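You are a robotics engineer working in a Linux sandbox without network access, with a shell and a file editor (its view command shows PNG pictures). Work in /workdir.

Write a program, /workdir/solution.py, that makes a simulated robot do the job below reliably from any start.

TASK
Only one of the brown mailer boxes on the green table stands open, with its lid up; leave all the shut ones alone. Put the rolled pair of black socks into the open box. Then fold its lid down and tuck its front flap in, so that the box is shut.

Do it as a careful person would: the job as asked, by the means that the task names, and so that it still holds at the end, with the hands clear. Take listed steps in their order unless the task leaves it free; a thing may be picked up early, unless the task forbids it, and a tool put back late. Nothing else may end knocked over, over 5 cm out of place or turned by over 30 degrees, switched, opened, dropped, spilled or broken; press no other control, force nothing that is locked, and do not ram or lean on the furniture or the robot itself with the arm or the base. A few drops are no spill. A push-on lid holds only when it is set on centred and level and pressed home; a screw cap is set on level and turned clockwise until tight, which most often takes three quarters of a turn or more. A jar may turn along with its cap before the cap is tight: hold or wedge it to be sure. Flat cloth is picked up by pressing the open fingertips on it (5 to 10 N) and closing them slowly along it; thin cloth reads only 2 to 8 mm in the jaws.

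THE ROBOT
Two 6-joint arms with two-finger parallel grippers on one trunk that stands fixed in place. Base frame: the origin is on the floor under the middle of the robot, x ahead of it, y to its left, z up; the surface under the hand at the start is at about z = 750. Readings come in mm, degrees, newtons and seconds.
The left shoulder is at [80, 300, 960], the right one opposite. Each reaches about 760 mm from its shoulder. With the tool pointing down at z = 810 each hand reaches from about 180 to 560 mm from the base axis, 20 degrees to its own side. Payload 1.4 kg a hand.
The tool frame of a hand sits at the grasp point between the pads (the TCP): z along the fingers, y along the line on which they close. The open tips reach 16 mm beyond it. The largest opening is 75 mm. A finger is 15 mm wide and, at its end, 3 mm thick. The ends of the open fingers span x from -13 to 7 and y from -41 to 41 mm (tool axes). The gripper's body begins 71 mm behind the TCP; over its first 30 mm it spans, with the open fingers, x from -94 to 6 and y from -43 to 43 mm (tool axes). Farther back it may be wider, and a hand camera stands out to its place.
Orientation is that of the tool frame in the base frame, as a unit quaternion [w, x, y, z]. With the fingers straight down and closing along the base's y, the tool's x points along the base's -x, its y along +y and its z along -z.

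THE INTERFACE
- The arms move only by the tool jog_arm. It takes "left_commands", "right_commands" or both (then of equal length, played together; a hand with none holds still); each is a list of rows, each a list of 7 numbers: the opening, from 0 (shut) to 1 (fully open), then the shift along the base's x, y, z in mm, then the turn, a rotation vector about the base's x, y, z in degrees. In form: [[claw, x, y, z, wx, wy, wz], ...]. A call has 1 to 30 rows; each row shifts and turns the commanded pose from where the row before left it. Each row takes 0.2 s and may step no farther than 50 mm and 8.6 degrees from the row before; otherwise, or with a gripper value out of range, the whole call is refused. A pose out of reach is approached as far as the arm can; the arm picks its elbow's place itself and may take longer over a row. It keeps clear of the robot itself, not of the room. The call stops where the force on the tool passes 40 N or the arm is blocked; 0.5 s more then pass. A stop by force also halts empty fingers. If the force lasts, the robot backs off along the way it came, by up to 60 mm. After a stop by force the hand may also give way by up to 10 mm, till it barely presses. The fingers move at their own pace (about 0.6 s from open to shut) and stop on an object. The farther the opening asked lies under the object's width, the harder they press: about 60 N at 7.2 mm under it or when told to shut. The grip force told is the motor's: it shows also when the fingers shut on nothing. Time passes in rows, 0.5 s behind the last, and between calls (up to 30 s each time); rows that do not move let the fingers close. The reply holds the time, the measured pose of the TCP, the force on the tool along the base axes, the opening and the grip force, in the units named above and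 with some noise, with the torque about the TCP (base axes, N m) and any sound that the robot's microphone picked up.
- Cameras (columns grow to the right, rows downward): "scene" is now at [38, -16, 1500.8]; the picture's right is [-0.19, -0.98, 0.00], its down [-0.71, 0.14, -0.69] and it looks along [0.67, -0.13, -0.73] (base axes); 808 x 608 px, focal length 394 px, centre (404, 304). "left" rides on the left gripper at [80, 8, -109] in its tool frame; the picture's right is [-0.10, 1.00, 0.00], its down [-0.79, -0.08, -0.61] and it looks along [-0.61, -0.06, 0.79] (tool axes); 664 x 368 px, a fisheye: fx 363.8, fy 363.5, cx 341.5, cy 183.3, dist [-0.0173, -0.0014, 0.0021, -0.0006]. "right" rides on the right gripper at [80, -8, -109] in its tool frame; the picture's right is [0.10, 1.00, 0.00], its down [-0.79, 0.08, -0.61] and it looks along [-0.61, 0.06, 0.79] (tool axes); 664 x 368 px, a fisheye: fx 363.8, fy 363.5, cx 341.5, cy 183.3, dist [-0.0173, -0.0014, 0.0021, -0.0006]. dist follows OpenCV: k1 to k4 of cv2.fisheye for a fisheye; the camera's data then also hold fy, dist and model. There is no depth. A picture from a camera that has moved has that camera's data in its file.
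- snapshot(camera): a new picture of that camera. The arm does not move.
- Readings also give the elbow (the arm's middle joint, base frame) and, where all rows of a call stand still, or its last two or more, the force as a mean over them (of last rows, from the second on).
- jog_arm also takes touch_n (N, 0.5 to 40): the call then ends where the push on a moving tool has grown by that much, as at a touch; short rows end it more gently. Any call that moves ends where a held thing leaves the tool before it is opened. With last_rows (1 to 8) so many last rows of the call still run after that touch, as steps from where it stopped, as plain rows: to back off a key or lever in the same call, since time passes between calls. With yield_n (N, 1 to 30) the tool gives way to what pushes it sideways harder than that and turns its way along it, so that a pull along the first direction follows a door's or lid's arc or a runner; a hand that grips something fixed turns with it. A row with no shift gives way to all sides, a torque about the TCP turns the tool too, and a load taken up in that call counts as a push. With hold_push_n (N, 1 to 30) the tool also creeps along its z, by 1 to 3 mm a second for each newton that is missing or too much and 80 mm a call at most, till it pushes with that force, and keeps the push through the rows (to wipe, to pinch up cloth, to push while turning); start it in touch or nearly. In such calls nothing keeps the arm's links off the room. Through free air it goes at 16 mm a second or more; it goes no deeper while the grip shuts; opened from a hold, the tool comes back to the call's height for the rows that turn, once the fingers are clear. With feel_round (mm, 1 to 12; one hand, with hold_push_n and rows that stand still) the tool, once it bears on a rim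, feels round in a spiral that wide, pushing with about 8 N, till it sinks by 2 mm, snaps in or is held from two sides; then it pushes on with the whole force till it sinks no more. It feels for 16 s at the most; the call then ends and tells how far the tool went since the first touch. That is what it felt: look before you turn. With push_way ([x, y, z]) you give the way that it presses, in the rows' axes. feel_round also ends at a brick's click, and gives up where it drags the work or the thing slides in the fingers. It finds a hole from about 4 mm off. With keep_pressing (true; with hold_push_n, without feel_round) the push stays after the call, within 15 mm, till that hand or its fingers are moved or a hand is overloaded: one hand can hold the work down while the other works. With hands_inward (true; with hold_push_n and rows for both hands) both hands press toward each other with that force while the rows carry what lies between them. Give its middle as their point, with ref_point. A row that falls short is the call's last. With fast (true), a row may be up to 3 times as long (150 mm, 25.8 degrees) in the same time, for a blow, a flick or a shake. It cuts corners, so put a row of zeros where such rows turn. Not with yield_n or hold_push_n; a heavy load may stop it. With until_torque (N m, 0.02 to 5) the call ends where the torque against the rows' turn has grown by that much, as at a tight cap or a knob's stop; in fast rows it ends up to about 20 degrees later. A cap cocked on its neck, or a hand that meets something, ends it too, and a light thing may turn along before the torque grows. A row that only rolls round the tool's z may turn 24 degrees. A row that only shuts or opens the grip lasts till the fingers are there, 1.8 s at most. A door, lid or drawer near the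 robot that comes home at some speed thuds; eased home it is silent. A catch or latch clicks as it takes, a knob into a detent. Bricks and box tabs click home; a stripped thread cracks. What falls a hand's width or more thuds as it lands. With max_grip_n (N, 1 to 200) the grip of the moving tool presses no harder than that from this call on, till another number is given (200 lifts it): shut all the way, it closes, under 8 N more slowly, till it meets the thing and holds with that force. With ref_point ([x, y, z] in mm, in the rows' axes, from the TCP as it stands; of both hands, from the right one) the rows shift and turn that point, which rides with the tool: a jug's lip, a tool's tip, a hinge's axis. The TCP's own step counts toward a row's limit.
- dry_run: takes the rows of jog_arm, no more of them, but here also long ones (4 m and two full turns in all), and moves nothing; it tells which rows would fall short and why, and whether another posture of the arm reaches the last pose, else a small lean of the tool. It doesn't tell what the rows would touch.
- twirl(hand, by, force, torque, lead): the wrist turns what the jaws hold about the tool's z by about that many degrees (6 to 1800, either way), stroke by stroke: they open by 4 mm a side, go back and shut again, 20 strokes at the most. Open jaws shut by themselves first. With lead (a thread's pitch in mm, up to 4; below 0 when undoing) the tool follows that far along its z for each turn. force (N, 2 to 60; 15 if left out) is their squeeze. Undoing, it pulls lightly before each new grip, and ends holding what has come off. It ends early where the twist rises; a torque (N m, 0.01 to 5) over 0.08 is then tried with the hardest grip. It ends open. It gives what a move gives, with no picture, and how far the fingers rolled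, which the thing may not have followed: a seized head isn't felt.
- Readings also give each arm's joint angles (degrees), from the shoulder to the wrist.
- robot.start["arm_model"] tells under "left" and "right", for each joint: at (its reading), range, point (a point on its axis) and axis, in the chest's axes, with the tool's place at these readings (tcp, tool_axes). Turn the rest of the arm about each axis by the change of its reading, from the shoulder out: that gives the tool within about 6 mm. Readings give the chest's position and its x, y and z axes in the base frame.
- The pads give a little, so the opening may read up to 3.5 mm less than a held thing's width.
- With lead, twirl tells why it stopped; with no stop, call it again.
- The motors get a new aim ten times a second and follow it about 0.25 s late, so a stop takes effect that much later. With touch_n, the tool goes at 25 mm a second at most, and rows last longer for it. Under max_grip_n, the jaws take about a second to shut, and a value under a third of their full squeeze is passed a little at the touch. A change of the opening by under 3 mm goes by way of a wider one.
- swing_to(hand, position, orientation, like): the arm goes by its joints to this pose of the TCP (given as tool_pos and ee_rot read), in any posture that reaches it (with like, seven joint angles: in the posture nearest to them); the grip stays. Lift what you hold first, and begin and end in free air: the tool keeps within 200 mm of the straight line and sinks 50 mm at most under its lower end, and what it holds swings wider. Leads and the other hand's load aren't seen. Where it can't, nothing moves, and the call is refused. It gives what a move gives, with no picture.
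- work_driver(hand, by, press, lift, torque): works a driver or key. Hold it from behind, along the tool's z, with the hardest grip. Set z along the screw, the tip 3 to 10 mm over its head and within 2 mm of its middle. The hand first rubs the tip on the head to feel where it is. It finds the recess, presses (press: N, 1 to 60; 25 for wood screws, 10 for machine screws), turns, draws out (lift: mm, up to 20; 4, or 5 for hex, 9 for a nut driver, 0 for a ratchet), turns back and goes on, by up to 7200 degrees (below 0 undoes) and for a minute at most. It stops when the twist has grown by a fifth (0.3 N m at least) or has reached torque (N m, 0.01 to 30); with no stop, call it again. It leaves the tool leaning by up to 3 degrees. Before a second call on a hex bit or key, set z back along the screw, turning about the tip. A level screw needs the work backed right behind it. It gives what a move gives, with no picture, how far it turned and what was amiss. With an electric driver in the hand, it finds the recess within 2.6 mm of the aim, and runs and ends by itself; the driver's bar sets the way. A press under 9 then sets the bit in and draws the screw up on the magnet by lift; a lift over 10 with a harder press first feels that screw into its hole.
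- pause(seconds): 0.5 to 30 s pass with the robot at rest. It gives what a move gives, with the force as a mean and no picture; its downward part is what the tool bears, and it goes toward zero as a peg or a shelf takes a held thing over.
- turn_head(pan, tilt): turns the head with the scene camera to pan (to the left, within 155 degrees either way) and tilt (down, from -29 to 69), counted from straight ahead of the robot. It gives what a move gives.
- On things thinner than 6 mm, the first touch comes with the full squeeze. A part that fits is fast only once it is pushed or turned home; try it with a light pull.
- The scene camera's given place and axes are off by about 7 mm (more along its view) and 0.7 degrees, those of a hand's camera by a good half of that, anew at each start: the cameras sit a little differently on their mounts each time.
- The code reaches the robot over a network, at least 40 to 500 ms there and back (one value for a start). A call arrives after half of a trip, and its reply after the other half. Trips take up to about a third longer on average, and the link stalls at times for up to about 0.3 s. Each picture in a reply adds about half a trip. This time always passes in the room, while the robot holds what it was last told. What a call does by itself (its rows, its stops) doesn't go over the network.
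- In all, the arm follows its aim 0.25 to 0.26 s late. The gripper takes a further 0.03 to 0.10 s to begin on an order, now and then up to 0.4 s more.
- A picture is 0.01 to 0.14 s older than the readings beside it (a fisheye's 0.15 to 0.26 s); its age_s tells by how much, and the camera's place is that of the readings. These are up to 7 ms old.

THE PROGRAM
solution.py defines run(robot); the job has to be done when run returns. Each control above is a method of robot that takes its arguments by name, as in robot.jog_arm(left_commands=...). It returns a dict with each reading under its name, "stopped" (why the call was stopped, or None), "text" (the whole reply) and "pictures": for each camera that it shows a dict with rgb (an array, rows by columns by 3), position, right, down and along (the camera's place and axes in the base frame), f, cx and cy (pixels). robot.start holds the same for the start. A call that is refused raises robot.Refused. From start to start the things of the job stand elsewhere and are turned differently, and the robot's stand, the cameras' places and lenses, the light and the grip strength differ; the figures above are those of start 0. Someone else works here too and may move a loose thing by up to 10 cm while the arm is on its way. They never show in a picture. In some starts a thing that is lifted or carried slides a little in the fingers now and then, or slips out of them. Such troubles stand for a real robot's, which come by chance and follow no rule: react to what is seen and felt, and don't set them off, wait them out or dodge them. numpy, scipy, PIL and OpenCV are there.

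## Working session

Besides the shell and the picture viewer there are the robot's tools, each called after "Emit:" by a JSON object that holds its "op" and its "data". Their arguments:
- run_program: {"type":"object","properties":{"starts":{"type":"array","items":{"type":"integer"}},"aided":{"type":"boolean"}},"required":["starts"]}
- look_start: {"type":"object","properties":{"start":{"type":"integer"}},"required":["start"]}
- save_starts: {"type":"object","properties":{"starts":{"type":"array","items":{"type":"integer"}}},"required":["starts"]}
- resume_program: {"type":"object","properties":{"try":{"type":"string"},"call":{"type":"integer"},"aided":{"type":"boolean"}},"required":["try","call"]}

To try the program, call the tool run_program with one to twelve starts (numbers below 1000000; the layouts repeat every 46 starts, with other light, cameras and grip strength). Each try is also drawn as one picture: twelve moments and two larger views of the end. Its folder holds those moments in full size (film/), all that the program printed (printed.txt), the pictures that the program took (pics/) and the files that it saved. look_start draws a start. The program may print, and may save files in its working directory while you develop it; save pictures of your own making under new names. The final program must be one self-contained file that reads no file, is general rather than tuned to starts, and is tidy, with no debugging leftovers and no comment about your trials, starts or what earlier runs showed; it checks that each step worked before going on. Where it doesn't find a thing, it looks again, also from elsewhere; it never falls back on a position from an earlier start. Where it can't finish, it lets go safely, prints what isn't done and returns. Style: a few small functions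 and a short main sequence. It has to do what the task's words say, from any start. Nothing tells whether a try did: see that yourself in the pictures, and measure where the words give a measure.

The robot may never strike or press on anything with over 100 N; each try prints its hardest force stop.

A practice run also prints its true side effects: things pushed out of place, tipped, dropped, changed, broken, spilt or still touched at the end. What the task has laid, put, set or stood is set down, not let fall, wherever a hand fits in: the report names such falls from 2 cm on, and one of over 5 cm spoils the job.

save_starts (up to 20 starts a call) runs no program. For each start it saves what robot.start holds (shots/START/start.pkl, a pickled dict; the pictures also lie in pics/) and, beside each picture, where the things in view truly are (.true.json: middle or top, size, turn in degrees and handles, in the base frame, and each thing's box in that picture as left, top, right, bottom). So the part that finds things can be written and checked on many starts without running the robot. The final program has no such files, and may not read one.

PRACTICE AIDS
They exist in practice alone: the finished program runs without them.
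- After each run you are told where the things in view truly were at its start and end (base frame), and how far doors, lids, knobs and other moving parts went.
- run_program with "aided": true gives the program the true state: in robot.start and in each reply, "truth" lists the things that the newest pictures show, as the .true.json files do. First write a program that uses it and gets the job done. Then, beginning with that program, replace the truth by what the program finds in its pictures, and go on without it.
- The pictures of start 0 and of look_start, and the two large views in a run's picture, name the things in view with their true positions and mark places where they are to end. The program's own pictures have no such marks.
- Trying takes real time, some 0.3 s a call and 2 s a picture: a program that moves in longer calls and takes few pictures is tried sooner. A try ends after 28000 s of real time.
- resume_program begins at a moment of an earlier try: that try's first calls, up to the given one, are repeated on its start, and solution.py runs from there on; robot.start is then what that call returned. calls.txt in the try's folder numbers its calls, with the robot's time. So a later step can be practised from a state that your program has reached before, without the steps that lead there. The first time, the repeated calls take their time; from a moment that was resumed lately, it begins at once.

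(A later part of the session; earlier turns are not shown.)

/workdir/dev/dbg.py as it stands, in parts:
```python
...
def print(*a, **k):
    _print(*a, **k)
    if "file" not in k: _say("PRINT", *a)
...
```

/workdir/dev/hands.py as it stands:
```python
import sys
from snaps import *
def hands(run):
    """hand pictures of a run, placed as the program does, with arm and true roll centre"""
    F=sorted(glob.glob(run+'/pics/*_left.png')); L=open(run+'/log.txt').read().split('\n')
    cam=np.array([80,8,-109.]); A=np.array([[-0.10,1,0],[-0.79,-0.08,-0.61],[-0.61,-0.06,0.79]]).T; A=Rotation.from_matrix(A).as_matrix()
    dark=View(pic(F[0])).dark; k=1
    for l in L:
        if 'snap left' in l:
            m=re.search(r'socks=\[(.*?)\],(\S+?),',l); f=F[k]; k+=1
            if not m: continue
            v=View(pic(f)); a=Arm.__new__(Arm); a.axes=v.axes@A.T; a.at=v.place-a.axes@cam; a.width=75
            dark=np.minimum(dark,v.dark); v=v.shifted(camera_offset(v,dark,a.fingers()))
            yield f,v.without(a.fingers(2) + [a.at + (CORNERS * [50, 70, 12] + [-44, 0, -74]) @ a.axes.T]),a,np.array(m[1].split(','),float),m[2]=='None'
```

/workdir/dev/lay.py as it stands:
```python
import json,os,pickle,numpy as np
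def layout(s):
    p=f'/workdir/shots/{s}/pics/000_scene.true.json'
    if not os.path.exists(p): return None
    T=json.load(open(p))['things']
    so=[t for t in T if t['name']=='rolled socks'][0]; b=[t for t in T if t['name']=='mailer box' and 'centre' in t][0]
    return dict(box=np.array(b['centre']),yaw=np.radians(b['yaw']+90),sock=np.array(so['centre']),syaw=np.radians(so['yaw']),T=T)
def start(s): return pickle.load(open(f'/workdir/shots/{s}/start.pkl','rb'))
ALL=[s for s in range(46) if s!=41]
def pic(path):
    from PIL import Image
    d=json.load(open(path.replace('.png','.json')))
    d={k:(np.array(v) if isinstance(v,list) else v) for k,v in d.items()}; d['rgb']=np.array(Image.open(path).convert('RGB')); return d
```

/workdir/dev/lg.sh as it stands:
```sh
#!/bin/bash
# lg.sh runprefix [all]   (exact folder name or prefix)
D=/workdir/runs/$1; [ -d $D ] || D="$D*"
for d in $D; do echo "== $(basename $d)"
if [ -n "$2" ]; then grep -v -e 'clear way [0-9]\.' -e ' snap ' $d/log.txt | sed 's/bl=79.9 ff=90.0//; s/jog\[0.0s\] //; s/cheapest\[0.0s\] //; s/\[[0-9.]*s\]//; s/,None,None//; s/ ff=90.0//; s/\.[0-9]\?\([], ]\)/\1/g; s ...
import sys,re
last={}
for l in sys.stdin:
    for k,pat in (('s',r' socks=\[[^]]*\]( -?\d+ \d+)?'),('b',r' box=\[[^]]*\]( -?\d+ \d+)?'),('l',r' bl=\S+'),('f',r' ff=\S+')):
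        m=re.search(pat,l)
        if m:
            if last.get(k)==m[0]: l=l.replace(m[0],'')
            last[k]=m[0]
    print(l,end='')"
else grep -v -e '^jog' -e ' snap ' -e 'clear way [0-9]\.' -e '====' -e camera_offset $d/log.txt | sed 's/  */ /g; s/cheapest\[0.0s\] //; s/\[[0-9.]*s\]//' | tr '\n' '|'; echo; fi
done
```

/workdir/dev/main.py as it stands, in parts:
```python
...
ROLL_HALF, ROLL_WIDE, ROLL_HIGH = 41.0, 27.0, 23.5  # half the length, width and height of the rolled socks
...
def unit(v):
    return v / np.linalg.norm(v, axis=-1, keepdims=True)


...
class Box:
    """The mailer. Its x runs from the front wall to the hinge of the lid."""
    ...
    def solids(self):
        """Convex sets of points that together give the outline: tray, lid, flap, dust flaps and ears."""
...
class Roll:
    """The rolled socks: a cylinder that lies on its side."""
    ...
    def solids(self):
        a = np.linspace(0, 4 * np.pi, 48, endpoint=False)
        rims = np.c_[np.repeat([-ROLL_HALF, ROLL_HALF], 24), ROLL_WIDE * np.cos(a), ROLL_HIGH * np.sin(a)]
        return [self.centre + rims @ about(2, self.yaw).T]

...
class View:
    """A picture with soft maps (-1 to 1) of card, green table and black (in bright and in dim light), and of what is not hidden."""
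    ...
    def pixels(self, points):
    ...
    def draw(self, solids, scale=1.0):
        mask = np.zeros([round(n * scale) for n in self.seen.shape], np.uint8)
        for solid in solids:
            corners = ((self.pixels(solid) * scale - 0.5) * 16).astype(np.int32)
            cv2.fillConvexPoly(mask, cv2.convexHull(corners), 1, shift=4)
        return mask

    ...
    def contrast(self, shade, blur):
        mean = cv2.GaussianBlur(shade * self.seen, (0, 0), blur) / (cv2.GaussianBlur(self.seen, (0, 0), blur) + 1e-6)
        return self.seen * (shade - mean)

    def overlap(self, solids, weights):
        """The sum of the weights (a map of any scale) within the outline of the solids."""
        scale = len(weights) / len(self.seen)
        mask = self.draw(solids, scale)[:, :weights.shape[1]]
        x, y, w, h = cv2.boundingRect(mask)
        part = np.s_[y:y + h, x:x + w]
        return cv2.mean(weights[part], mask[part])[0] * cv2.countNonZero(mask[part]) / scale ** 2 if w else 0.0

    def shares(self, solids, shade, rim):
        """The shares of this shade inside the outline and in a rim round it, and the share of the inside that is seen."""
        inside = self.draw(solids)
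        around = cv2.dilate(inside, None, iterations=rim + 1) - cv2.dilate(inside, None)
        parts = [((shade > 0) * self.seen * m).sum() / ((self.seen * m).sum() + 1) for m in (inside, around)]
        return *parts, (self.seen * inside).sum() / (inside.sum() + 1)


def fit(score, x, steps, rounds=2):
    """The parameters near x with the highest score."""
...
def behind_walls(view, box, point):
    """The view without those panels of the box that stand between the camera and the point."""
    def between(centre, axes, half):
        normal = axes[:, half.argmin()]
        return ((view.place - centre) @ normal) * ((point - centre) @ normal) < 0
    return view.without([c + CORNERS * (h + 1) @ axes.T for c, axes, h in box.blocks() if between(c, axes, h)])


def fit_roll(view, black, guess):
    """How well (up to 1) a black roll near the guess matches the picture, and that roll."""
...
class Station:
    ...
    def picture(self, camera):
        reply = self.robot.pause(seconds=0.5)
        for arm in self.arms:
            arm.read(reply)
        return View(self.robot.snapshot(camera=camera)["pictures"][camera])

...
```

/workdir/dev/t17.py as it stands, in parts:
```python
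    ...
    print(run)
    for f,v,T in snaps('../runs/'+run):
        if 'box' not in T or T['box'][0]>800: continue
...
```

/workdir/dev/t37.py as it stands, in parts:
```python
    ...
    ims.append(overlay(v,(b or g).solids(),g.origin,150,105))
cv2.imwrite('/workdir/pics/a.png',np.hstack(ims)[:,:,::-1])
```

```bash
cd /workdir/dev; python3 sm.py 022
```

```text
022_start1 B459,-103,-135,80,86 R680,92 l-42 r.95:600,122,12 R596,124 l-18 r.85:600,126,12 A3,2 r.90:600,125,9 r.91:599,121,7 w30 w27 R436,-74 #56:thud(e4) B464,-102,-135,-1,81 #74:thud(e20) B465,-103,-135,0,-3 OK
022_start10 B620,-160,-128,79,91 R743,207 l-48 r.77:730,203,2 A-13,-4 r.84:729,205,7 r.80:733,198,1 w32 B608,-164,-128,78,92 w28 R567,-197 #48:thud(e3) B604,-161,-128,-2,80 #64:thud(e9) B612,-165,-128,0,0 OK
022_start13 B604,-18,-45,80,87 R310,210 l12 r.98:312,202,0 A2,-8 r.98:310,202,-1 r.97:316,208,-1 w34 B606,-26,-45,80,86 R576,-7 #49:thud(e5) B603,-27,-45,0,81 #67:thud(e15) B608,-25,-45,-2,2 OK
022_start3 B552,-36,-141,81,85 R706,245 l-42 r.00:740,292,-1 R716,180 l-48 r.87:710,173,19 A-6,-8 r.89:706,170,16 r.81:710,175,10 w31 R602,-72 #55:thud(e4) B546,-41,-142,-1,83 B571,-68,-147,0,2 OK
022_start4 B548,-29,-46,80,88 R304,187 l0 r.96:288,191,2 A-15,3 r.96:290,188,-2 r.92:286,183,-4 w33 B534,-25,-46,80,88 R497,-24 #47:thud(e4) B532,-26,-46,0,81 #64:thud(e18) B542,-24,-46,-1,3 OK
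022_start5 B508,-73,-134,80,104 R610,255 l-18 r.95:619,254,-11 A9,-2 r.94:623,256,-8 r.89:621,267,-12 r.91:620,270,-10 w31 B515,-76,-134,80,102 R480,-40 #51:thud(e6) B514,-73,-134,-2,80 #68:thud(e29) B516,-75,-134,-1,0 OK
022_start58 B377,258,-91,81,81 B376,254,-90,83,92 Rnone R264,616 l6 r.96:252,570,-1 Rnone R258,553 l6 r.91:256,567,-8 A-2,14 r.88:256,563,-9 r.80:249,556,1 r.89:247,554,5 w33 B375,265,-90,83,98 R384,271 B385,266,-90,79,114 #73:thud(e4) B385,266,-91,0,81 c_flap_23.1 B385,266,-91,-1,18 <<tuck_flap: the front flap still stands out>> c_flap_23.2 <<tuck_flap: the front flap still stands out>> c_flap_22.9 <<tuck_flap: the front flap still stands out>> <<Not done: tuck flap>>
022_start7 B541,-184,-135,80,91 R751,199 l-48 r.64:781,192,-28 R753,201 A28,-9 c_box_8.3 l-48 r.75:840,224,-19 R837,214 c_box_17.2 l-48 c_socks_16.0 r.67:814,233,-10 R835,213 A-21,20 c_box_10.6 l-48 c_socks_10.1 r.68:845,218,-25 R819,229 A26,-11 <<stow_socks: the socks do not show under the hand>> B568,-186,-135,80,89 R841,220 c_box_17.9 l-48 c_socks_17.0 r.64:843,226,-24 A2,6 <<stow_socks: no hand can reach the socks>> R842,225 c_box_18.0 l-42 c_socks_17.0 r.64:816,242,2 R842,225 A-25,17 c_box_13.6 l-48 c_socks_13.2 r.68:863,228,-40 R822,240 c_box_12.5 l-48 c_socks_12.0 r.67:854,216,-29 R822,239 A32,-23 <<stow_socks: no hand can take the socks to the box>> B576,-186,-135,79,90 R849,220 c_box_20.1 l-48 c_socks_19.0 r.66:847,226,-26 A-2,6 <<stow_socks: no hand can reach the socks>> R846,225 c_box_19.0 l-48 c_socks_18.0 r.67:847,223,-28 A1,-2 <<stow_socks: no hand can reach the socks>> R847,224 c_box_19.3 l-48 c_socks_18.1 r.68:847,223,-27 A0,-1 <<stow_socks: no hand can reach the socks>> <<Not done: stow socks, make room, fold lid, tuck flap>>
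```

```bash
cd /workdir/dev; cat > t30.py <<'E'
from hands import *
run='../runs/'+sys.argv[1]; want=list(map(int,sys.argv[2:]))
ims=[]
for k,(f,v,a,t,aw) in enumerate(hands(run)):
    if k>max(want): break
    if k not in want: continue
    g=Roll(*t,np.arctan2(-a.axes[0,1],a.axes[1,1]))
    m,r,b=max(((*fit_roll(v,b,g),b) for b in v.blacks),key=lambda f:f[0]); print(k,f[-12:-9],t,r.centre-t,np.degrees(r.yaw)%180,m,100*np.array(v.shares(r.solids(),b,14)),'cam',v.place)
    for im in v.picture['rgb'][:,:,::-1].copy(),np.dstack([(b*v.seen+1)*127]*3).astype(np.uint8):
        cs,_=cv2.findContours(v.draw(r.solids()),cv2.RETR_LIST,cv2.CHAIN_APPROX_NONE); cv2.drawContours(im,cs,-1,(0,0,255),1)
        cv2.putText(im,str(k),(175,20),0,0.7,(255,255,0),2); cv2.circle(im,tuple(v.pixels(t).astype(int)),3,(0,255,0),-1)
        ims.append(im[:280,170:510])
while len(ims)%4: ims.append(ims[0]*0)
cv2.imwrite('/workdir/pics/a.png',np.vstack([np.hstack(ims[i:i+4]) for i in range(0,len(ims),4)]))
E
python3 t30.py 022_start7 0 1 2 3; ./lg.sh 022_start7 all | cut -c1-130 | sed -n 8,32p
```

```text
0 018 [755. 205. 780.] [ 11.3  -6.5 -23.5] 140.57872953036352 0.6471784 [ 66.5   1.7 100. ] cam [595.6 358.6 853.3]
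1 029 [817. 227. 780.] [ 26.5  -5.7 -26.4] 53.07161410401647 0.7476271 [ 85.1  10.1 100. ] cam [576.1 300.9 822.9]
2 040 [817. 227. 780.] [ -2.6   6.  -18.3] 122.72452412203837 0.6787076 [ 71.8   3.9 100. ] cam [628.1 362.7 843.6]
3 051 [817. 227. 780.] [ 26.9  -8.8 -32. ] 147.83671606064806 0.68140113 [ 68.8   0.7 100. ] cam [638.7 389.9 835.2]
find_box ========
find_roll [751 199 773] 130 local [-125 419 23]
take the socks to the box 2.6
choose_grasp left -48
reach the socks 2.1
#12 l t=26 n=24 at=[727 214 944] err=[-2 1 2] 0 q=[-6 52 56 13 18 48] F=[-3 0 0] w=74
#13 l t=28 n=7 at=[683 251 835] err=[2 -2 8] 0 q=[-2 51 77 0 21 51] F=[1 0 2] w=74
camera_offset [3 2 -5]
fit_roll 0.63 [763 201 760] 139
fit_roll 0.64 [780 192 745] 150
#16 l t=32 n=5 at=[682 252 912] err=[1 -1 -7] 0 q=[-2 42 81 -1 21 51] F=[4 0 -2] w=74
#17 l t=38 n=23 at=[236 418 979] err=[3 0 1] 0 q=[34 -14 114 69 0 0] F=[0 -1 -1] w=74
find_roll [753 201 772] 130 local [-125 422 22]
align [27 -8 -27]
take the socks to the box 8.3
choose_grasp left -48
reach the socks 7.4
#20 l t=48 n=28 at=[746 201 922] err=[-1 2 4] 0 q=[-13 56 64 -9 -6 50] F=[-4 1 2] w=74
#21 l t=50 n=7 at=[688 220 806] err=[2 -2 9] 0 q=[-12 56 87 -25 -6 50] F=[-2 0 4] w=74 socks=[797 219 780] -51 0
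camera_offset [3 1 -3]
fit_roll 0.75 [840 224 754] 56
fit_roll 0.57 [846 223 749] 48
#24 l t=55 n=7 at=[687 221 913] err=[1 -1 -6] 0 q=[-12 43 90 -22 -6 51] F=[2 -1 -2] w=74 socks=[817 227 780] -51 0
#25 l t=59 n=16 at=[236 418 978] err=[3 0 0] 0 q=[34 -14 114 68 0 0] F=[3 0 2] w=74
find_roll [836 213 773] 127 local [-96 479 23]
```

View /workdir/pics/a.png

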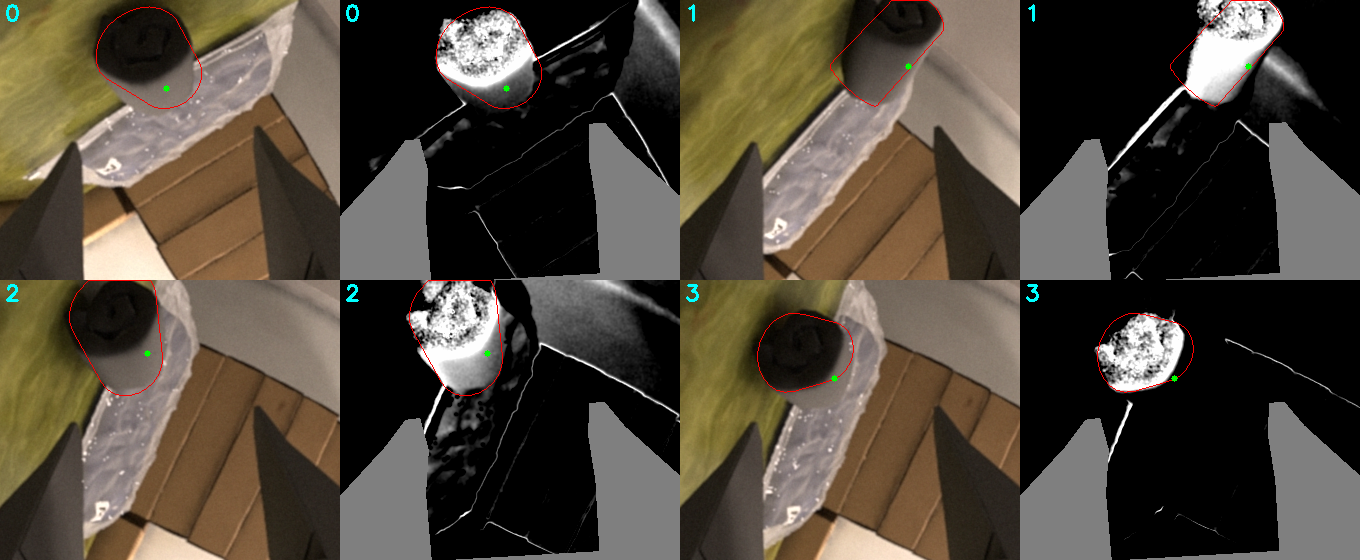

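```bash
cd /workdir/dev; export OMP_NUM_THREADS=1; cat > mkset.py <<'E'
"""cache hand views with truth -> set.pkl : (name, picture, place, seen, truth centre, yaw guess, awake)"""
from hands import *
import pickle,os
D=pickle.load(open('set.pkl','rb')) if os.path.exists('set.pkl') else []
for run in sorted(sum([glob.glob('../runs/'+p+'*') for p in sys.argv[1:]],[])):
    L=layout(int(run.split('start')[1])%46); box=Box(*L['box'][:2],L['yaw'])
    for k,(f,v,a,t,aw) in enumerate(hands(run)):
        px=v.pixels(t)
        if not(200<px[0]<480 and 30<px[1]<300) or t[2]>790 or np.linalg.norm(t-v.place)>300: continue
        v=behind_walls(v,box,t)
        D.append((run[9:11]+'_'+run.split('start')[1]+'/'+str(k),v.picture,v.place,v.seen>0,t,np.arctan2(-a.axes[0,1],a.axes[1,1]),aw))
pickle.dump(D,open('set.pkl','wb')); print(len(D))
E
python3 mkset.py 018 019 020 021 022
cat > t40.py <<'E'
from snaps import *
import pickle,sys
from multiprocessing import Pool
D=pickle.load(open('set.pkl','rb'))
def blacks(P,c,tops,t0,t1):
    raw=cv2.GaussianBlur(P["rgb"].astype(np.float32),(0,0),0.8); rgb=raw+4
    bright,(red,yellow)=rgb.max(2),-np.diff(np.log(rgb)).transpose(2,0,1)
    for tint in (0.2,0.08):
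        grey=(np.hypot(red,yellow)<tint)&(bright<240)
        red,yellow=red-np.median(red[grey]),yellow-np.median(yellow[grey])
    tint=np.hypot(red,yellow)*bright/(bright+c)
    return [np.minimum(4-4*bright/top,(t0-tint)/t1).clip(-1,1) for top in tops]
def ft(view,black,guess,ky,kp):
    size=view.focal[0]*ROLL_WIDE/np.linalg.norm(guess.centre-view.place); x=x0=np.array(astuple(guess))
    for blur,step in (size,12),(size/4,4):
        w=view.contrast(black,blur)
        x=fit(lambda x:view.overlap(Roll(*x).solids(),w)-size*blur*(1e-4*(x[2]-773.5)**2+ky*(x[3]-x0[3])**2+kp*((x[:2]-x0[:2])**2).sum()),x,step*np.array([1,1,.5,.03]))
    r=Roll(*x); i,a,s=view.shares(r.solids(),black,round(size/3))
    return (i-a)*min(1,s/.45),r
def one(a):
    i,(c,tops,t0,t1,ky,kp)=a; n,P,place,seen,t,yaw,aw=D[i]; g=np.random.default_rng(i)
    v=View(P); v.place=place; v.seen=seen.astype(np.float32)
    guess=Roll(*(t[:2]+g.normal(size=2)*12),773.5,yaw)
    m,r=max((ft(v,b,guess,ky,kp) for b in blacks(P,c,tops,t0,t1)),key=lambda f:f[0])
    return m,(r.centre-t)@unit(t-place),np.degrees(r.yaw-yaw)
if __name__=='__main__':
  for cfg in sys.argv[1:]:
    with Pool(2) as p: R=np.array(p.map(one,[(i,eval(cfg)) for i in range(len(D))]))
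    e=R[:,1]; print(cfg,'mean %.1f mad %.1f n>20 %d'%(np.median(e),np.mean(np.minimum(abs(e),40)),(abs(e)>20).sum()),'match',(100*np.percentile(R[:,0],[0,3,10,50])).round(),[f'{D[i][0]}:{e[i]:.0f}' for i in np.argsort(-abs(e))[:7]],flush=True)
E
time python3 t40.py "0,(118,80),.22,.12,0,0" "30,(118,80),.16,.09,0,0" "30,(150,115,80),.16,.09,0,0" "30,(150,115,80),.16,.09,3,0"
```

```text
143
0,(118,80),.22,.12,0,0 mean -0.9 mad 7.6 n>20 10 match [ 0. 64. 77. 89.] ['19_42/14:-38', '19_42/11:-35', '22_7/8:33', '22_7/9:32', '22_7/3:31', '22_7/4:28', '19_42/15:-26']
30,(118,80),.16,.09,0,0 mean -2.3 mad 8.4 n>20 13 match [ 0. 73. 81. 89.] ['19_42/13:-45', '19_42/14:-44', '19_42/11:-42', '22_7/2:38', '19_42/15:-36', '22_7/0:35', '19_42/12:-31']
30,(150,115,80),.16,.09,0,0 mean -2.3 mad 8.5 n>20 15 match [ 0. 76. 82. 89.] ['22_7/7:-77', '19_42/13:-45', '19_42/11:-45', '19_42/14:-44', '19_42/15:-42', '22_7/2:38', '19_42/12:-31']
30,(150,115,80),.16,.09,3,0 mean -2.4 mad 7.7 n>20 10 match [ 0. 74. 81. 89.] ['19_42/11:-45', '19_42/13:-45', '19_42/14:-43', '19_42/15:-42', '19_42/12:-30', '22_7/10:27', '20_42/10:-23']
real	2m16.348s
user	4m17.258s
sys	0m5.103s
```

```bash
cd /workdir/dev; wc -l main.py dbg.py; sed -n 1,330p main.py
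```

```text
  906 main.py
   47 dbg.py
  953 total
"""Put the rolled socks into the open mailer box, fold its lid down and tuck its front flap in.

Lengths are in mm. Angles are in radians, except those of the lid and the flap (degrees, 0 is shut).
"""
from copy import copy
from dataclasses import astuple, dataclass, replace
from itertools import product

import cv2
import numpy as np
from scipy.optimize import minimize
from scipy.spatial.transform import Rotation

TABLE = 750.0
HALF_DEPTH, HALF_WIDTH, WALL, LID, FLAP = 151.0, 180.0, 84.0, 302.0, 78.0
ROLL_HALF, ROLL_WIDE, ROLL_HIGH = 41.0, 27.0, 23.5  # half the length, width and height of the rolled socks

SIDES = {"left": 1, "right": -1}
TRUNK = np.array([[0, 0, 700], [160, 400, 195]])  # its middle and half its size
UPPER, FORE, FORE_BEND, WRIST, HAND, CRANK = 264.0, 252.2, np.radians(13.76), 74.0, 166.3, 44.0
LIMITS = np.radians([[-140, 140], [-85, 115], [30, 165], [-85, 85], [-82, 82], [-114, 114]]).T
LEVERS = np.array([1.5, 1.5, 1.2, 0.8, 0.6, 0.3])  # how much each joint's turn counts in the length of a way
FOLDED, ASIDE = np.array([[0, -0.25, 2.0, 1.2, 0, 0], [1.8, 0.3, 1.5, 1.2, 0, 0]])
OPENING, SQUEEZED = 75.0, 30.0  # the jaws when open and on the roll
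TIP = np.array([0.0, 0.0, 15.0])  # the shut fingertips, in the tool frame
HELD = np.array([-4.0, 0.0, -2.0])  # the middle of the held roll, in the tool frame
LOOKOUT = np.array([22.0, 0.0, -95.0])  # from where the hand's camera sees a grasp's place whole, in its frame
CARRY = 140.0  # lift that takes the roll over the wall of the box
DROOP = 8.0  # the soft arms hang lower than they read
SQUEEZE = 8.0  # newtons, light enough not to sink the fingers into the socks

UP, LEVEL = np.array([[0.0, 0.0, 1.0], [1.0, 1.0, 0.0]])
CORNERS = np.array(list(product((-1, 1), repeat=3)))
ATTITUDES = Rotation.random(40000, random_state=0).as_matrix()
RNG = np.random.default_rng(0)


class Trouble(Exception):
    """A step did not go as planned."""


# ---------------------------------------------------------------- geometry

def unit(v):
    return v / np.linalg.norm(v, axis=-1, keepdims=True)


def about(axis, angle):
    return Rotation.from_rotvec(np.multiply.outer(angle, np.eye(3)[axis])).as_matrix()


def block(centre, half, axes=np.eye(3)):
    return np.array(centre, float), axes, half * np.ones(3)


@dataclass
class Box:
    """The mailer. Its x runs from the front wall to the hinge of the lid."""
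    x: float
    y: float
    yaw: float
    lid: float = 80.0
    flap: float = 90.0

    def __post_init__(self):
        """Lid and flap reach from their hinges along their -x; their z points out of the box."""
        self.origin, self.axes = np.array([self.x, self.y, TABLE]), about(2, self.yaw)
        hinge = self.origin + self.axes @ [HALF_DEPTH - 1, 0, WALL - 2]
        lid, flap = self.axes @ about(1, np.radians([self.lid, self.lid + self.flap - 90]))
        self.frames = {"tray": (self.origin, self.axes), "lid": (hinge, lid), "flap": (hinge - LID * lid[:, 0], flap)}

    def point(self, part, local):
        origin, axes = self.frames[part]
        return origin + np.asarray(local, float) @ axes.T

    def inward(self, part):
        return -self.frames[part][1][:, 2]

    def local(self, point):
        return (point - self.origin) @ self.axes

    def blocks(self):
        panels = [("lid", [-LID / 2, 0, 0], [LID / 2, 168, 2]), ("flap", [-FLAP / 2, 0, 0], [FLAP / 2, 176, 2])]
        for s in (-1, 1):
            panels += [("lid", [-LID / 2, s * 167, -34], [LID / 2, 2, 34]), ("flap", [-35, s * 174, -35], [35, 2, 35]),
                       ("tray", [s * 148, 0, 42], [3, HALF_WIDTH, 42]), ("tray", [0, s * 174, 42], [HALF_DEPTH, 6, 42])]
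        return [block(self.point(part, centre), half, self.frames[part][1]) for part, centre, half in panels]

    def swept(self):
        """Blocks for the box and for the room that its lid passes through on the way down."""
        stages = [replace(self, lid=lid) for lid in np.arange(self.lid - 15, -10, -15)]
        return self.blocks() + [block(b.point("lid", [-190, 0, -35]), [190, 176, 35], b.frames["lid"][1]) for b in stages]

    def solids(self):
        """Convex sets of points that together give the outline: tray, lid, flap, dust flaps and ears."""
        parts = [("tray", (CORNERS + UP) * [HALF_DEPTH, HALF_WIDTH, WALL / 2]),
                 ("lid", list(product((0, -LID), (-168, 168), (0,)))),
                 ("flap", list(product((0, -FLAP), (-175, 175), (-1, 2))))]
        for s in (-1, 1):
            parts += [("lid", [(x, s * 168, z) for x, z in ((0, 0), (-8, -67), (-262, -67), (-284, -45), (-297, 0))]),
                      ("flap", [(x, s * 175, z) for x, z in ((-3, 0), (-75, 0), (-65, -35), (-39, -61), (-3, -70))])]
        return [self.point(*part) for part in parts]

    def shift_from(self, other):
        return np.linalg.norm(self.solids()[0] - other.solids()[0], axis=1).max()


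@dataclass
class Roll:
    """The rolled socks: a cylinder that lies on its side."""
    x: float
    y: float
    z: float
    yaw: float

    def __post_init__(self):
        self.centre = np.array([self.x, self.y, self.z])

    def solids(self):
        a = np.linspace(0, 4 * np.pi, 48, endpoint=False)
        rims = np.c_[np.repeat([-ROLL_HALF, ROLL_HALF], 24), ROLL_WIDE * np.cos(a), ROLL_HIGH * np.sin(a)]
        return [self.centre + rims @ about(2, self.yaw).T]

    def shift_from(self, other):
        return np.hypot(self.x - other.x, self.y - other.y)

    def stowed_in(self, box):
        """Whether it lies in the box, clear of where the dust flaps come down."""
        return abs(box.local(self.centre)[0]) < HALF_DEPTH and abs(box.local(self.solids()[0])[:, 1]).max() < 158


# ---------------------------------------------------------------- kinematics and planning

def inverse(base, p, R):
    """Joint angles (n x 6) for n tool poses; beyond the reach, those of the stretched arm."""
    p, R = np.atleast_2d(p), R.reshape(-1, 3, 3)
    w = p - HAND * R[:, :, 2] - CRANK * R[:, :, 0] - base
    yaw = np.arctan2(w[:, 1], w[:, 0])
    M = about(2, -yaw) @ R
    pitch = np.arctan2(M[:, 0, 2], M[:, 2, 2]) % (2 * np.pi)
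    side, roll = -np.arcsin(np.clip(M[:, 1, 2], -1, 1)), np.arctan2(M[:, 1, 0], M[:, 1, 1])
    r, h = np.hypot(w[:, 0], w[:, 1]) - 20 - WRIST * np.sin(pitch), w[:, 2] - WRIST * np.cos(pitch)
    bend = np.arccos(np.clip((r * r + h * h - UPPER ** 2 - FORE ** 2) / (2 * UPPER * FORE), -1, 1))
    shoulder = np.arctan2(r, h) - np.arctan2(FORE * np.sin(bend), UPPER + FORE * np.cos(bend))
    return np.stack([yaw, shoulder, bend + FORE_BEND, pitch - shoulder - bend - FORE_BEND, side, roll], 1)


def forward(base, q):
    """Tool places, tool axes and the places of shoulder, elbow and both wrist joints, for n postures."""
    q = np.atleast_2d(q)
    plane, pitch = about(2, q[:, 0]), q[:, 1:4].sum(1)
    joints = [base + 20 * plane[:, :, 0]]
    for length, angle in (UPPER, q[:, 1]), (FORE, q[:, 1] + q[:, 2] - FORE_BEND), (WRIST, pitch):
        joints.append(joints[-1] + length * (plane @ about(1, angle))[:, :, 2])
    R = plane @ about(1, pitch) @ about(0, q[:, 4]) @ about(2, q[:, 5])
    return joints[-1] + R @ [CRANK, 0, HAND], R, np.stack(joints, 1)


def joint_room(q):
    return np.minimum(q - LIMITS[0], LIMITS[1] - q)


def balls(base, q, width, loaded=False):
    """The arm as balls: their centres for n postures, their radii and the clearance wanted round each."""
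    finger = [(-9, 1, 12, 3), (3, 1, 12, 3), (0, 3, -5, 6), (-14, 3, -5, 6), (-3, 7, -25, 9), (-24, 7, -25, 9),
              (-7, 12, -50, 13), (-40, 12, -48, 13), (-70, 12, -62, 13)]
    hand = [(x, s * (y + width / 2), z, r) for x, y, z, r in finger for s in (-1, 1)]
    hand += [(x, y, -82, 18) for x in (-12, -44, -76) for y in (-28, 28)] + [(-44, 0, -115, 30), (-78, 0, -100, 16)]
    hand += [(x, 0, -118, 9) for x in (0, 25, 50)] + [(87, 0, -118, 22)] + [(*HELD, 45)] * loaded
    hand = np.array(hand)
    links = np.array([[0, 0, 0, 4], [0, 0, 4, 0], [0, 1, 3, 0], [0, 2, 2, 0], [0, 3, 1, 0], [0, 4, 0, 0]]) / 4
    p, R, joints = forward(base, q)
    motor = joints[:, 3] - 45 * (R @ about(2, -np.atleast_2d(q)[:, 5]))[:, :, 0]
    centres = np.concatenate([p[:, None] + hand[:, :3] @ R.transpose(0, 2, 1), motor[:, None], links @ joints], 1)
    return centres, np.r_[hand[:, 3], 36, 40, 45, 40, 40, 45, 55], np.r_[np.clip(0.3 * (12 - hand[:, 2]), 0, 30), [35] * 7]


def crowding(body, blocks, extra=0):
    """How badly each ball of each posture lacks clearance: 0 with all that is wanted, towards 1 at a touch."""
    centres, radii, wanted = body
    room = 2 * (centres[..., 2] - TABLE - radii)
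    for centre, axes, half in blocks:
        x, y, z = np.moveaxis(np.abs((centres - centre) @ axes) - half, -1, 0)
        outside = np.sqrt(x.clip(0) ** 2 + y.clip(0) ** 2 + z.clip(0) ** 2)
        room = np.minimum(room, outside + np.maximum(np.maximum(x, y), z).clip(max=0) - radii)
    return ((wanted + extra - room).clip(0) / (wanted + extra + 8)) ** 2


def posture_cost(base, q, width, blocks):
    cost, fit = np.full(len(q), np.inf), joint_room(q).min(1) > 0
    if fit.any():
        strain = (np.maximum(0.25 - joint_room(q[fit]), 0) ** 2).sum(1)
        cost[fit] = 10 * crowding(balls(base, q[fit], width), blocks).max(1) + 3 * strain
    return cost


def plan_way(start, goal, crowded):
    """Cost and postures of a short way to the goal on which no ball is much more crowded than at the ends."""
    def cost(a, b):
        a, b = np.broadcast_arrays(np.atleast_2d(a), b)
        lengths = np.linalg.norm((b - a) * LEVERS, axis=1)
        counts = (lengths / 0.13).astype(int) + 3
        along, firsts = crowded(np.concatenate(list(map(np.linspace, a, b, counts)))), counts.cumsum() - counts
        excess = np.maximum.reduceat((along - allowed).max(1), firsts).clip(0)
        return lengths * (1 + 8 * np.add.reduceat(along.max(1), firsts) / counts) + 200 * excess

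    allowed = crowded(np.array([start, goal])).max(0) + 0.08
    best = cost(start, goal)[0], [goal]
    if best[0] < 1.3 * np.linalg.norm((goal - start) * LEVERS) + 0.5:
        return best
    mixes = (RNG.dirichlet([0.6, 0.6, 0.3], (1500, 6)) * np.c_[start, goal, FOLDED]).sum(2)
    vias = np.clip(mixes + RNG.uniform(0, 0.5, (1500, 1)) * RNG.normal(size=(1500, 6)), *LIMITS)
    vias = vias[np.argsort((crowded(vias) - 0.05).max(1).clip(0), kind="stable")[:250]]
    ends = cost(start, vias)[:, None] + cost(goal, vias)
    least = ends + np.linalg.norm((vias[:, None] - vias) * LEVERS, axis=2)
    for pairs in np.argsort(least, None)[:2000].reshape(10, -1):
        i, j = np.divmod(pairs, len(vias))
        if least[i[0], j[0]] > 0.9 * best[0]:
            break
        totals = ends[i, j] + cost(vias[i], vias[j])
        if totals.min() < best[0]:
            best = totals.min(), [vias[i[totals.argmin()]], vias[j[totals.argmin()]], goal]
    return best


def plan_stroke(base, steps):
    """Cost and postures of a smooth stroke of the shut fingertips through steps of (place, aim, blocks)."""
    total, strokes = np.zeros(1), None
    for tip, aim, blocks in steps:
        q = inverse(base, tip - ATTITUDES @ TIP, ATTITUDES)
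        tried = np.flatnonzero((joint_room(q).min(1) > 0) & (ATTITUDES[:, :, 2] @ aim > -0.7))[:2500]
        if not len(tried):
            return np.inf, None
        cost = posture_cost(base, q[tried], 0, blocks) + 0.4 * (1 - ATTITUDES[tried, :, 2] @ aim)
        kept = np.argsort(cost)[:800]
        q, cost = q[tried[kept], None], cost[kept]
        if strokes is None:
            total, strokes = cost, q
        else:
            sums = total + 3 * ((q - strokes[:, -1]) ** 2).sum(2)
            total, strokes = cost + sums.min(1), np.concatenate([strokes[sums.argmin(1)], q], 1)
    return total.min(), strokes[total.argmin()]


def pose_round(centre, floor, yaw, lean, slant, dip=0.0):
    """Tool poses round a roll, leaning about its axis and slanting along it: place when open, axes, place when shut.

    The fingertips stay above the floor, and the lower one stays beside the roll instead of shoving it away."""
    def above_floor(width):
        tips = np.array(list(product((-6, 7), (-3 - width / 2, 3 + width / 2), (16,))))
        return p + np.outer((floor + 2 - p[:, 2] - (R[:, 2] @ tips.T).min(1)).clip(0), UP)
    R = about(2, yaw) @ about(1, dip) @ about(0, lean) @ about(1, np.pi + slant)
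    beside = OPENING / 2 * np.cos(lean) - 16 * abs(np.sin(lean)) * np.cos(slant)
    p = centre - R @ HELD - about(2, yaw)[:, :, 1] * (np.sign(lean) * (14 - beside).clip(0))[:, None]
    return above_floor(OPENING), R, above_floor(SQUEEZED)


def raised(base, p, R):
    """The poses at carrying height, tipped outward a little so that they stay within reach."""
    return p + CARRY * UP, Rotation.from_rotvec(0.14 * unit(np.cross(p - base, UP))).as_matrix() @ R


def plan_grasp(base, now, roll, slant, blocks):
    """Cost and tool pose of the best grasp with this slant; at the end of the reach it may fall a little short."""
    skew, lean, short = np.array(list(product(np.radians((-8, 0, 8, 172, 180, 188)), np.radians(range(-66, 67, 3)), range(0, 49, 8)))).T
    centre = roll.centre + np.outer(short, unit((base - roll.centre) * LEVEL))
    p, R, shut = pose_round(centre, roll.z - ROLL_HIGH, roll.yaw + skew, lean, slant)
    before, around, gripping = (inverse(base, place, R) for place in (p + R @ LOOKOUT, p, shut))
    stand = base - (roll.z - ROLL_HIGH - TABLE) * UP
    cost = np.maximum(posture_cost(stand, around, OPENING, blocks), posture_cost(stand, gripping, SQUEEZED, blocks))
    cost += 0.5 * posture_cost(stand, before, OPENING, blocks) + 6 * lean ** 2 + slant ** 2 + 40 * np.sin(skew) ** 2 + 0.25 * short
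    cost += (5 if forward(base, now)[0][0, 2] < TABLE + 170 else 0.05) * (around[:, 5] - now[5]) ** 4
    return cost.min(), *(part[cost.argmin()] for part in (p, R, shut))


def plan_release(base, box, slant, blocks):
    """Cost and tool pose of the best way to lay a roll that is held with this slant on the floor of the box."""
    span = np.array([100, 110, np.pi, 0.9, 0.35])
    tried = span * RNG.uniform(-1, 1, (3000, 5))
    for spread in (0.15, 0.08, 0.04, 0):
        u, v, yaw, lean, dip = tried.T
        centre = box.point("tray", np.c_[u, v, 3 + ROLL_HIGH * np.cos(dip) + ROLL_HALF * abs(np.sin(dip))])
        p, R, shut = pose_round(centre, TABLE + 3, box.yaw + yaw, lean, slant, dip)
        c, s = abs(np.cos(yaw)), abs(np.sin(yaw))
        room = np.minimum(143 - abs(u) - ROLL_HALF * c - ROLL_WIDE * s, 155 - abs(v) - ROLL_HALF * s - ROLL_WIDE * c)
        cost = posture_cost(base, inverse(base, shut, R), 2 * SQUEEZED, blocks)
        cost += posture_cost(base, inverse(base, *raised(base, p, R)), OPENING, blocks)
        cost += 3 * lean ** 2 + 15 * dip ** 2 + 10 * np.maximum(1 - room / 35, 0) ** 2 + (v / 150) ** 2
        best = tried[np.argsort(cost)[:10]]
        tried = np.r_[best, np.repeat(best, 30, 0) + spread * span * RNG.normal(size=(300, 5))]
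    return cost.min(), *(part[cost.argmin()] for part in (p, R, shut))


def cheapest(plans, what):
    """The plan (cost, ...) of the least cost, without that cost."""
    cost, *plan = min(plans, key=lambda plan: plan[0], default=[np.inf])
    if cost > 40:
        raise Trouble(f"no hand can {what}")
    return plan


# ---------------------------------------------------------------- vision

def zoom(image, k):
    return cv2.resize(image, None, fx=k, fy=k, interpolation=cv2.INTER_AREA if k < 1 else cv2.INTER_LINEAR)


class View:
    """A picture with soft maps (-1 to 1) of card, green table and black (in bright and in dim light), and of what is not hidden."""

    def __init__(self, picture):
        self.picture = picture
        self.axes = np.stack([picture["right"], picture["down"], picture["along"]], 1)
        self.fisheye = picture.get("model") == "fisheye"
        self.place = picture["position"] - DROOP * UP * self.fisheye
        self.focal = np.array([picture["f"], picture.get("fy", picture["f"])])
        self.middle = np.array([picture["cx"], picture["cy"]])
        rgb = cv2.GaussianBlur(picture["rgb"].astype(np.float32), (0, 0), 0.8) + 4
        bright, (red, yellow) = rgb.max(2), -np.diff(np.log(rgb)).transpose(2, 0, 1)
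        for tint in (0.2, 0.08):
            grey = (np.hypot(red, yellow) < tint) & (bright < 240)
            if grey.any():
                red, yellow = red - np.median(red[grey]), yellow - np.median(yellow[grey])
        self.card = np.minimum((red - 0.055 - 0.05 * yellow) / 0.06, (yellow - 0.17) / 0.1).clip(-1, 1)
        self.green = np.minimum((0.1 - red) / 0.06, (yellow - 0.15) / 0.1).clip(-1, 1)
        self.blacks = [np.minimum(4 - 4 * bright / top, (0.22 - np.hypot(red, yellow)) / 0.12).clip(-1, 1) for top in (118, 80)]
        self.dark = -np.log(bright.clip(35, 90))
        self.coloured = (np.maximum(self.card, self.green) > 0.7) & (bright > 70)
        self.seen = np.ones_like(bright)
```

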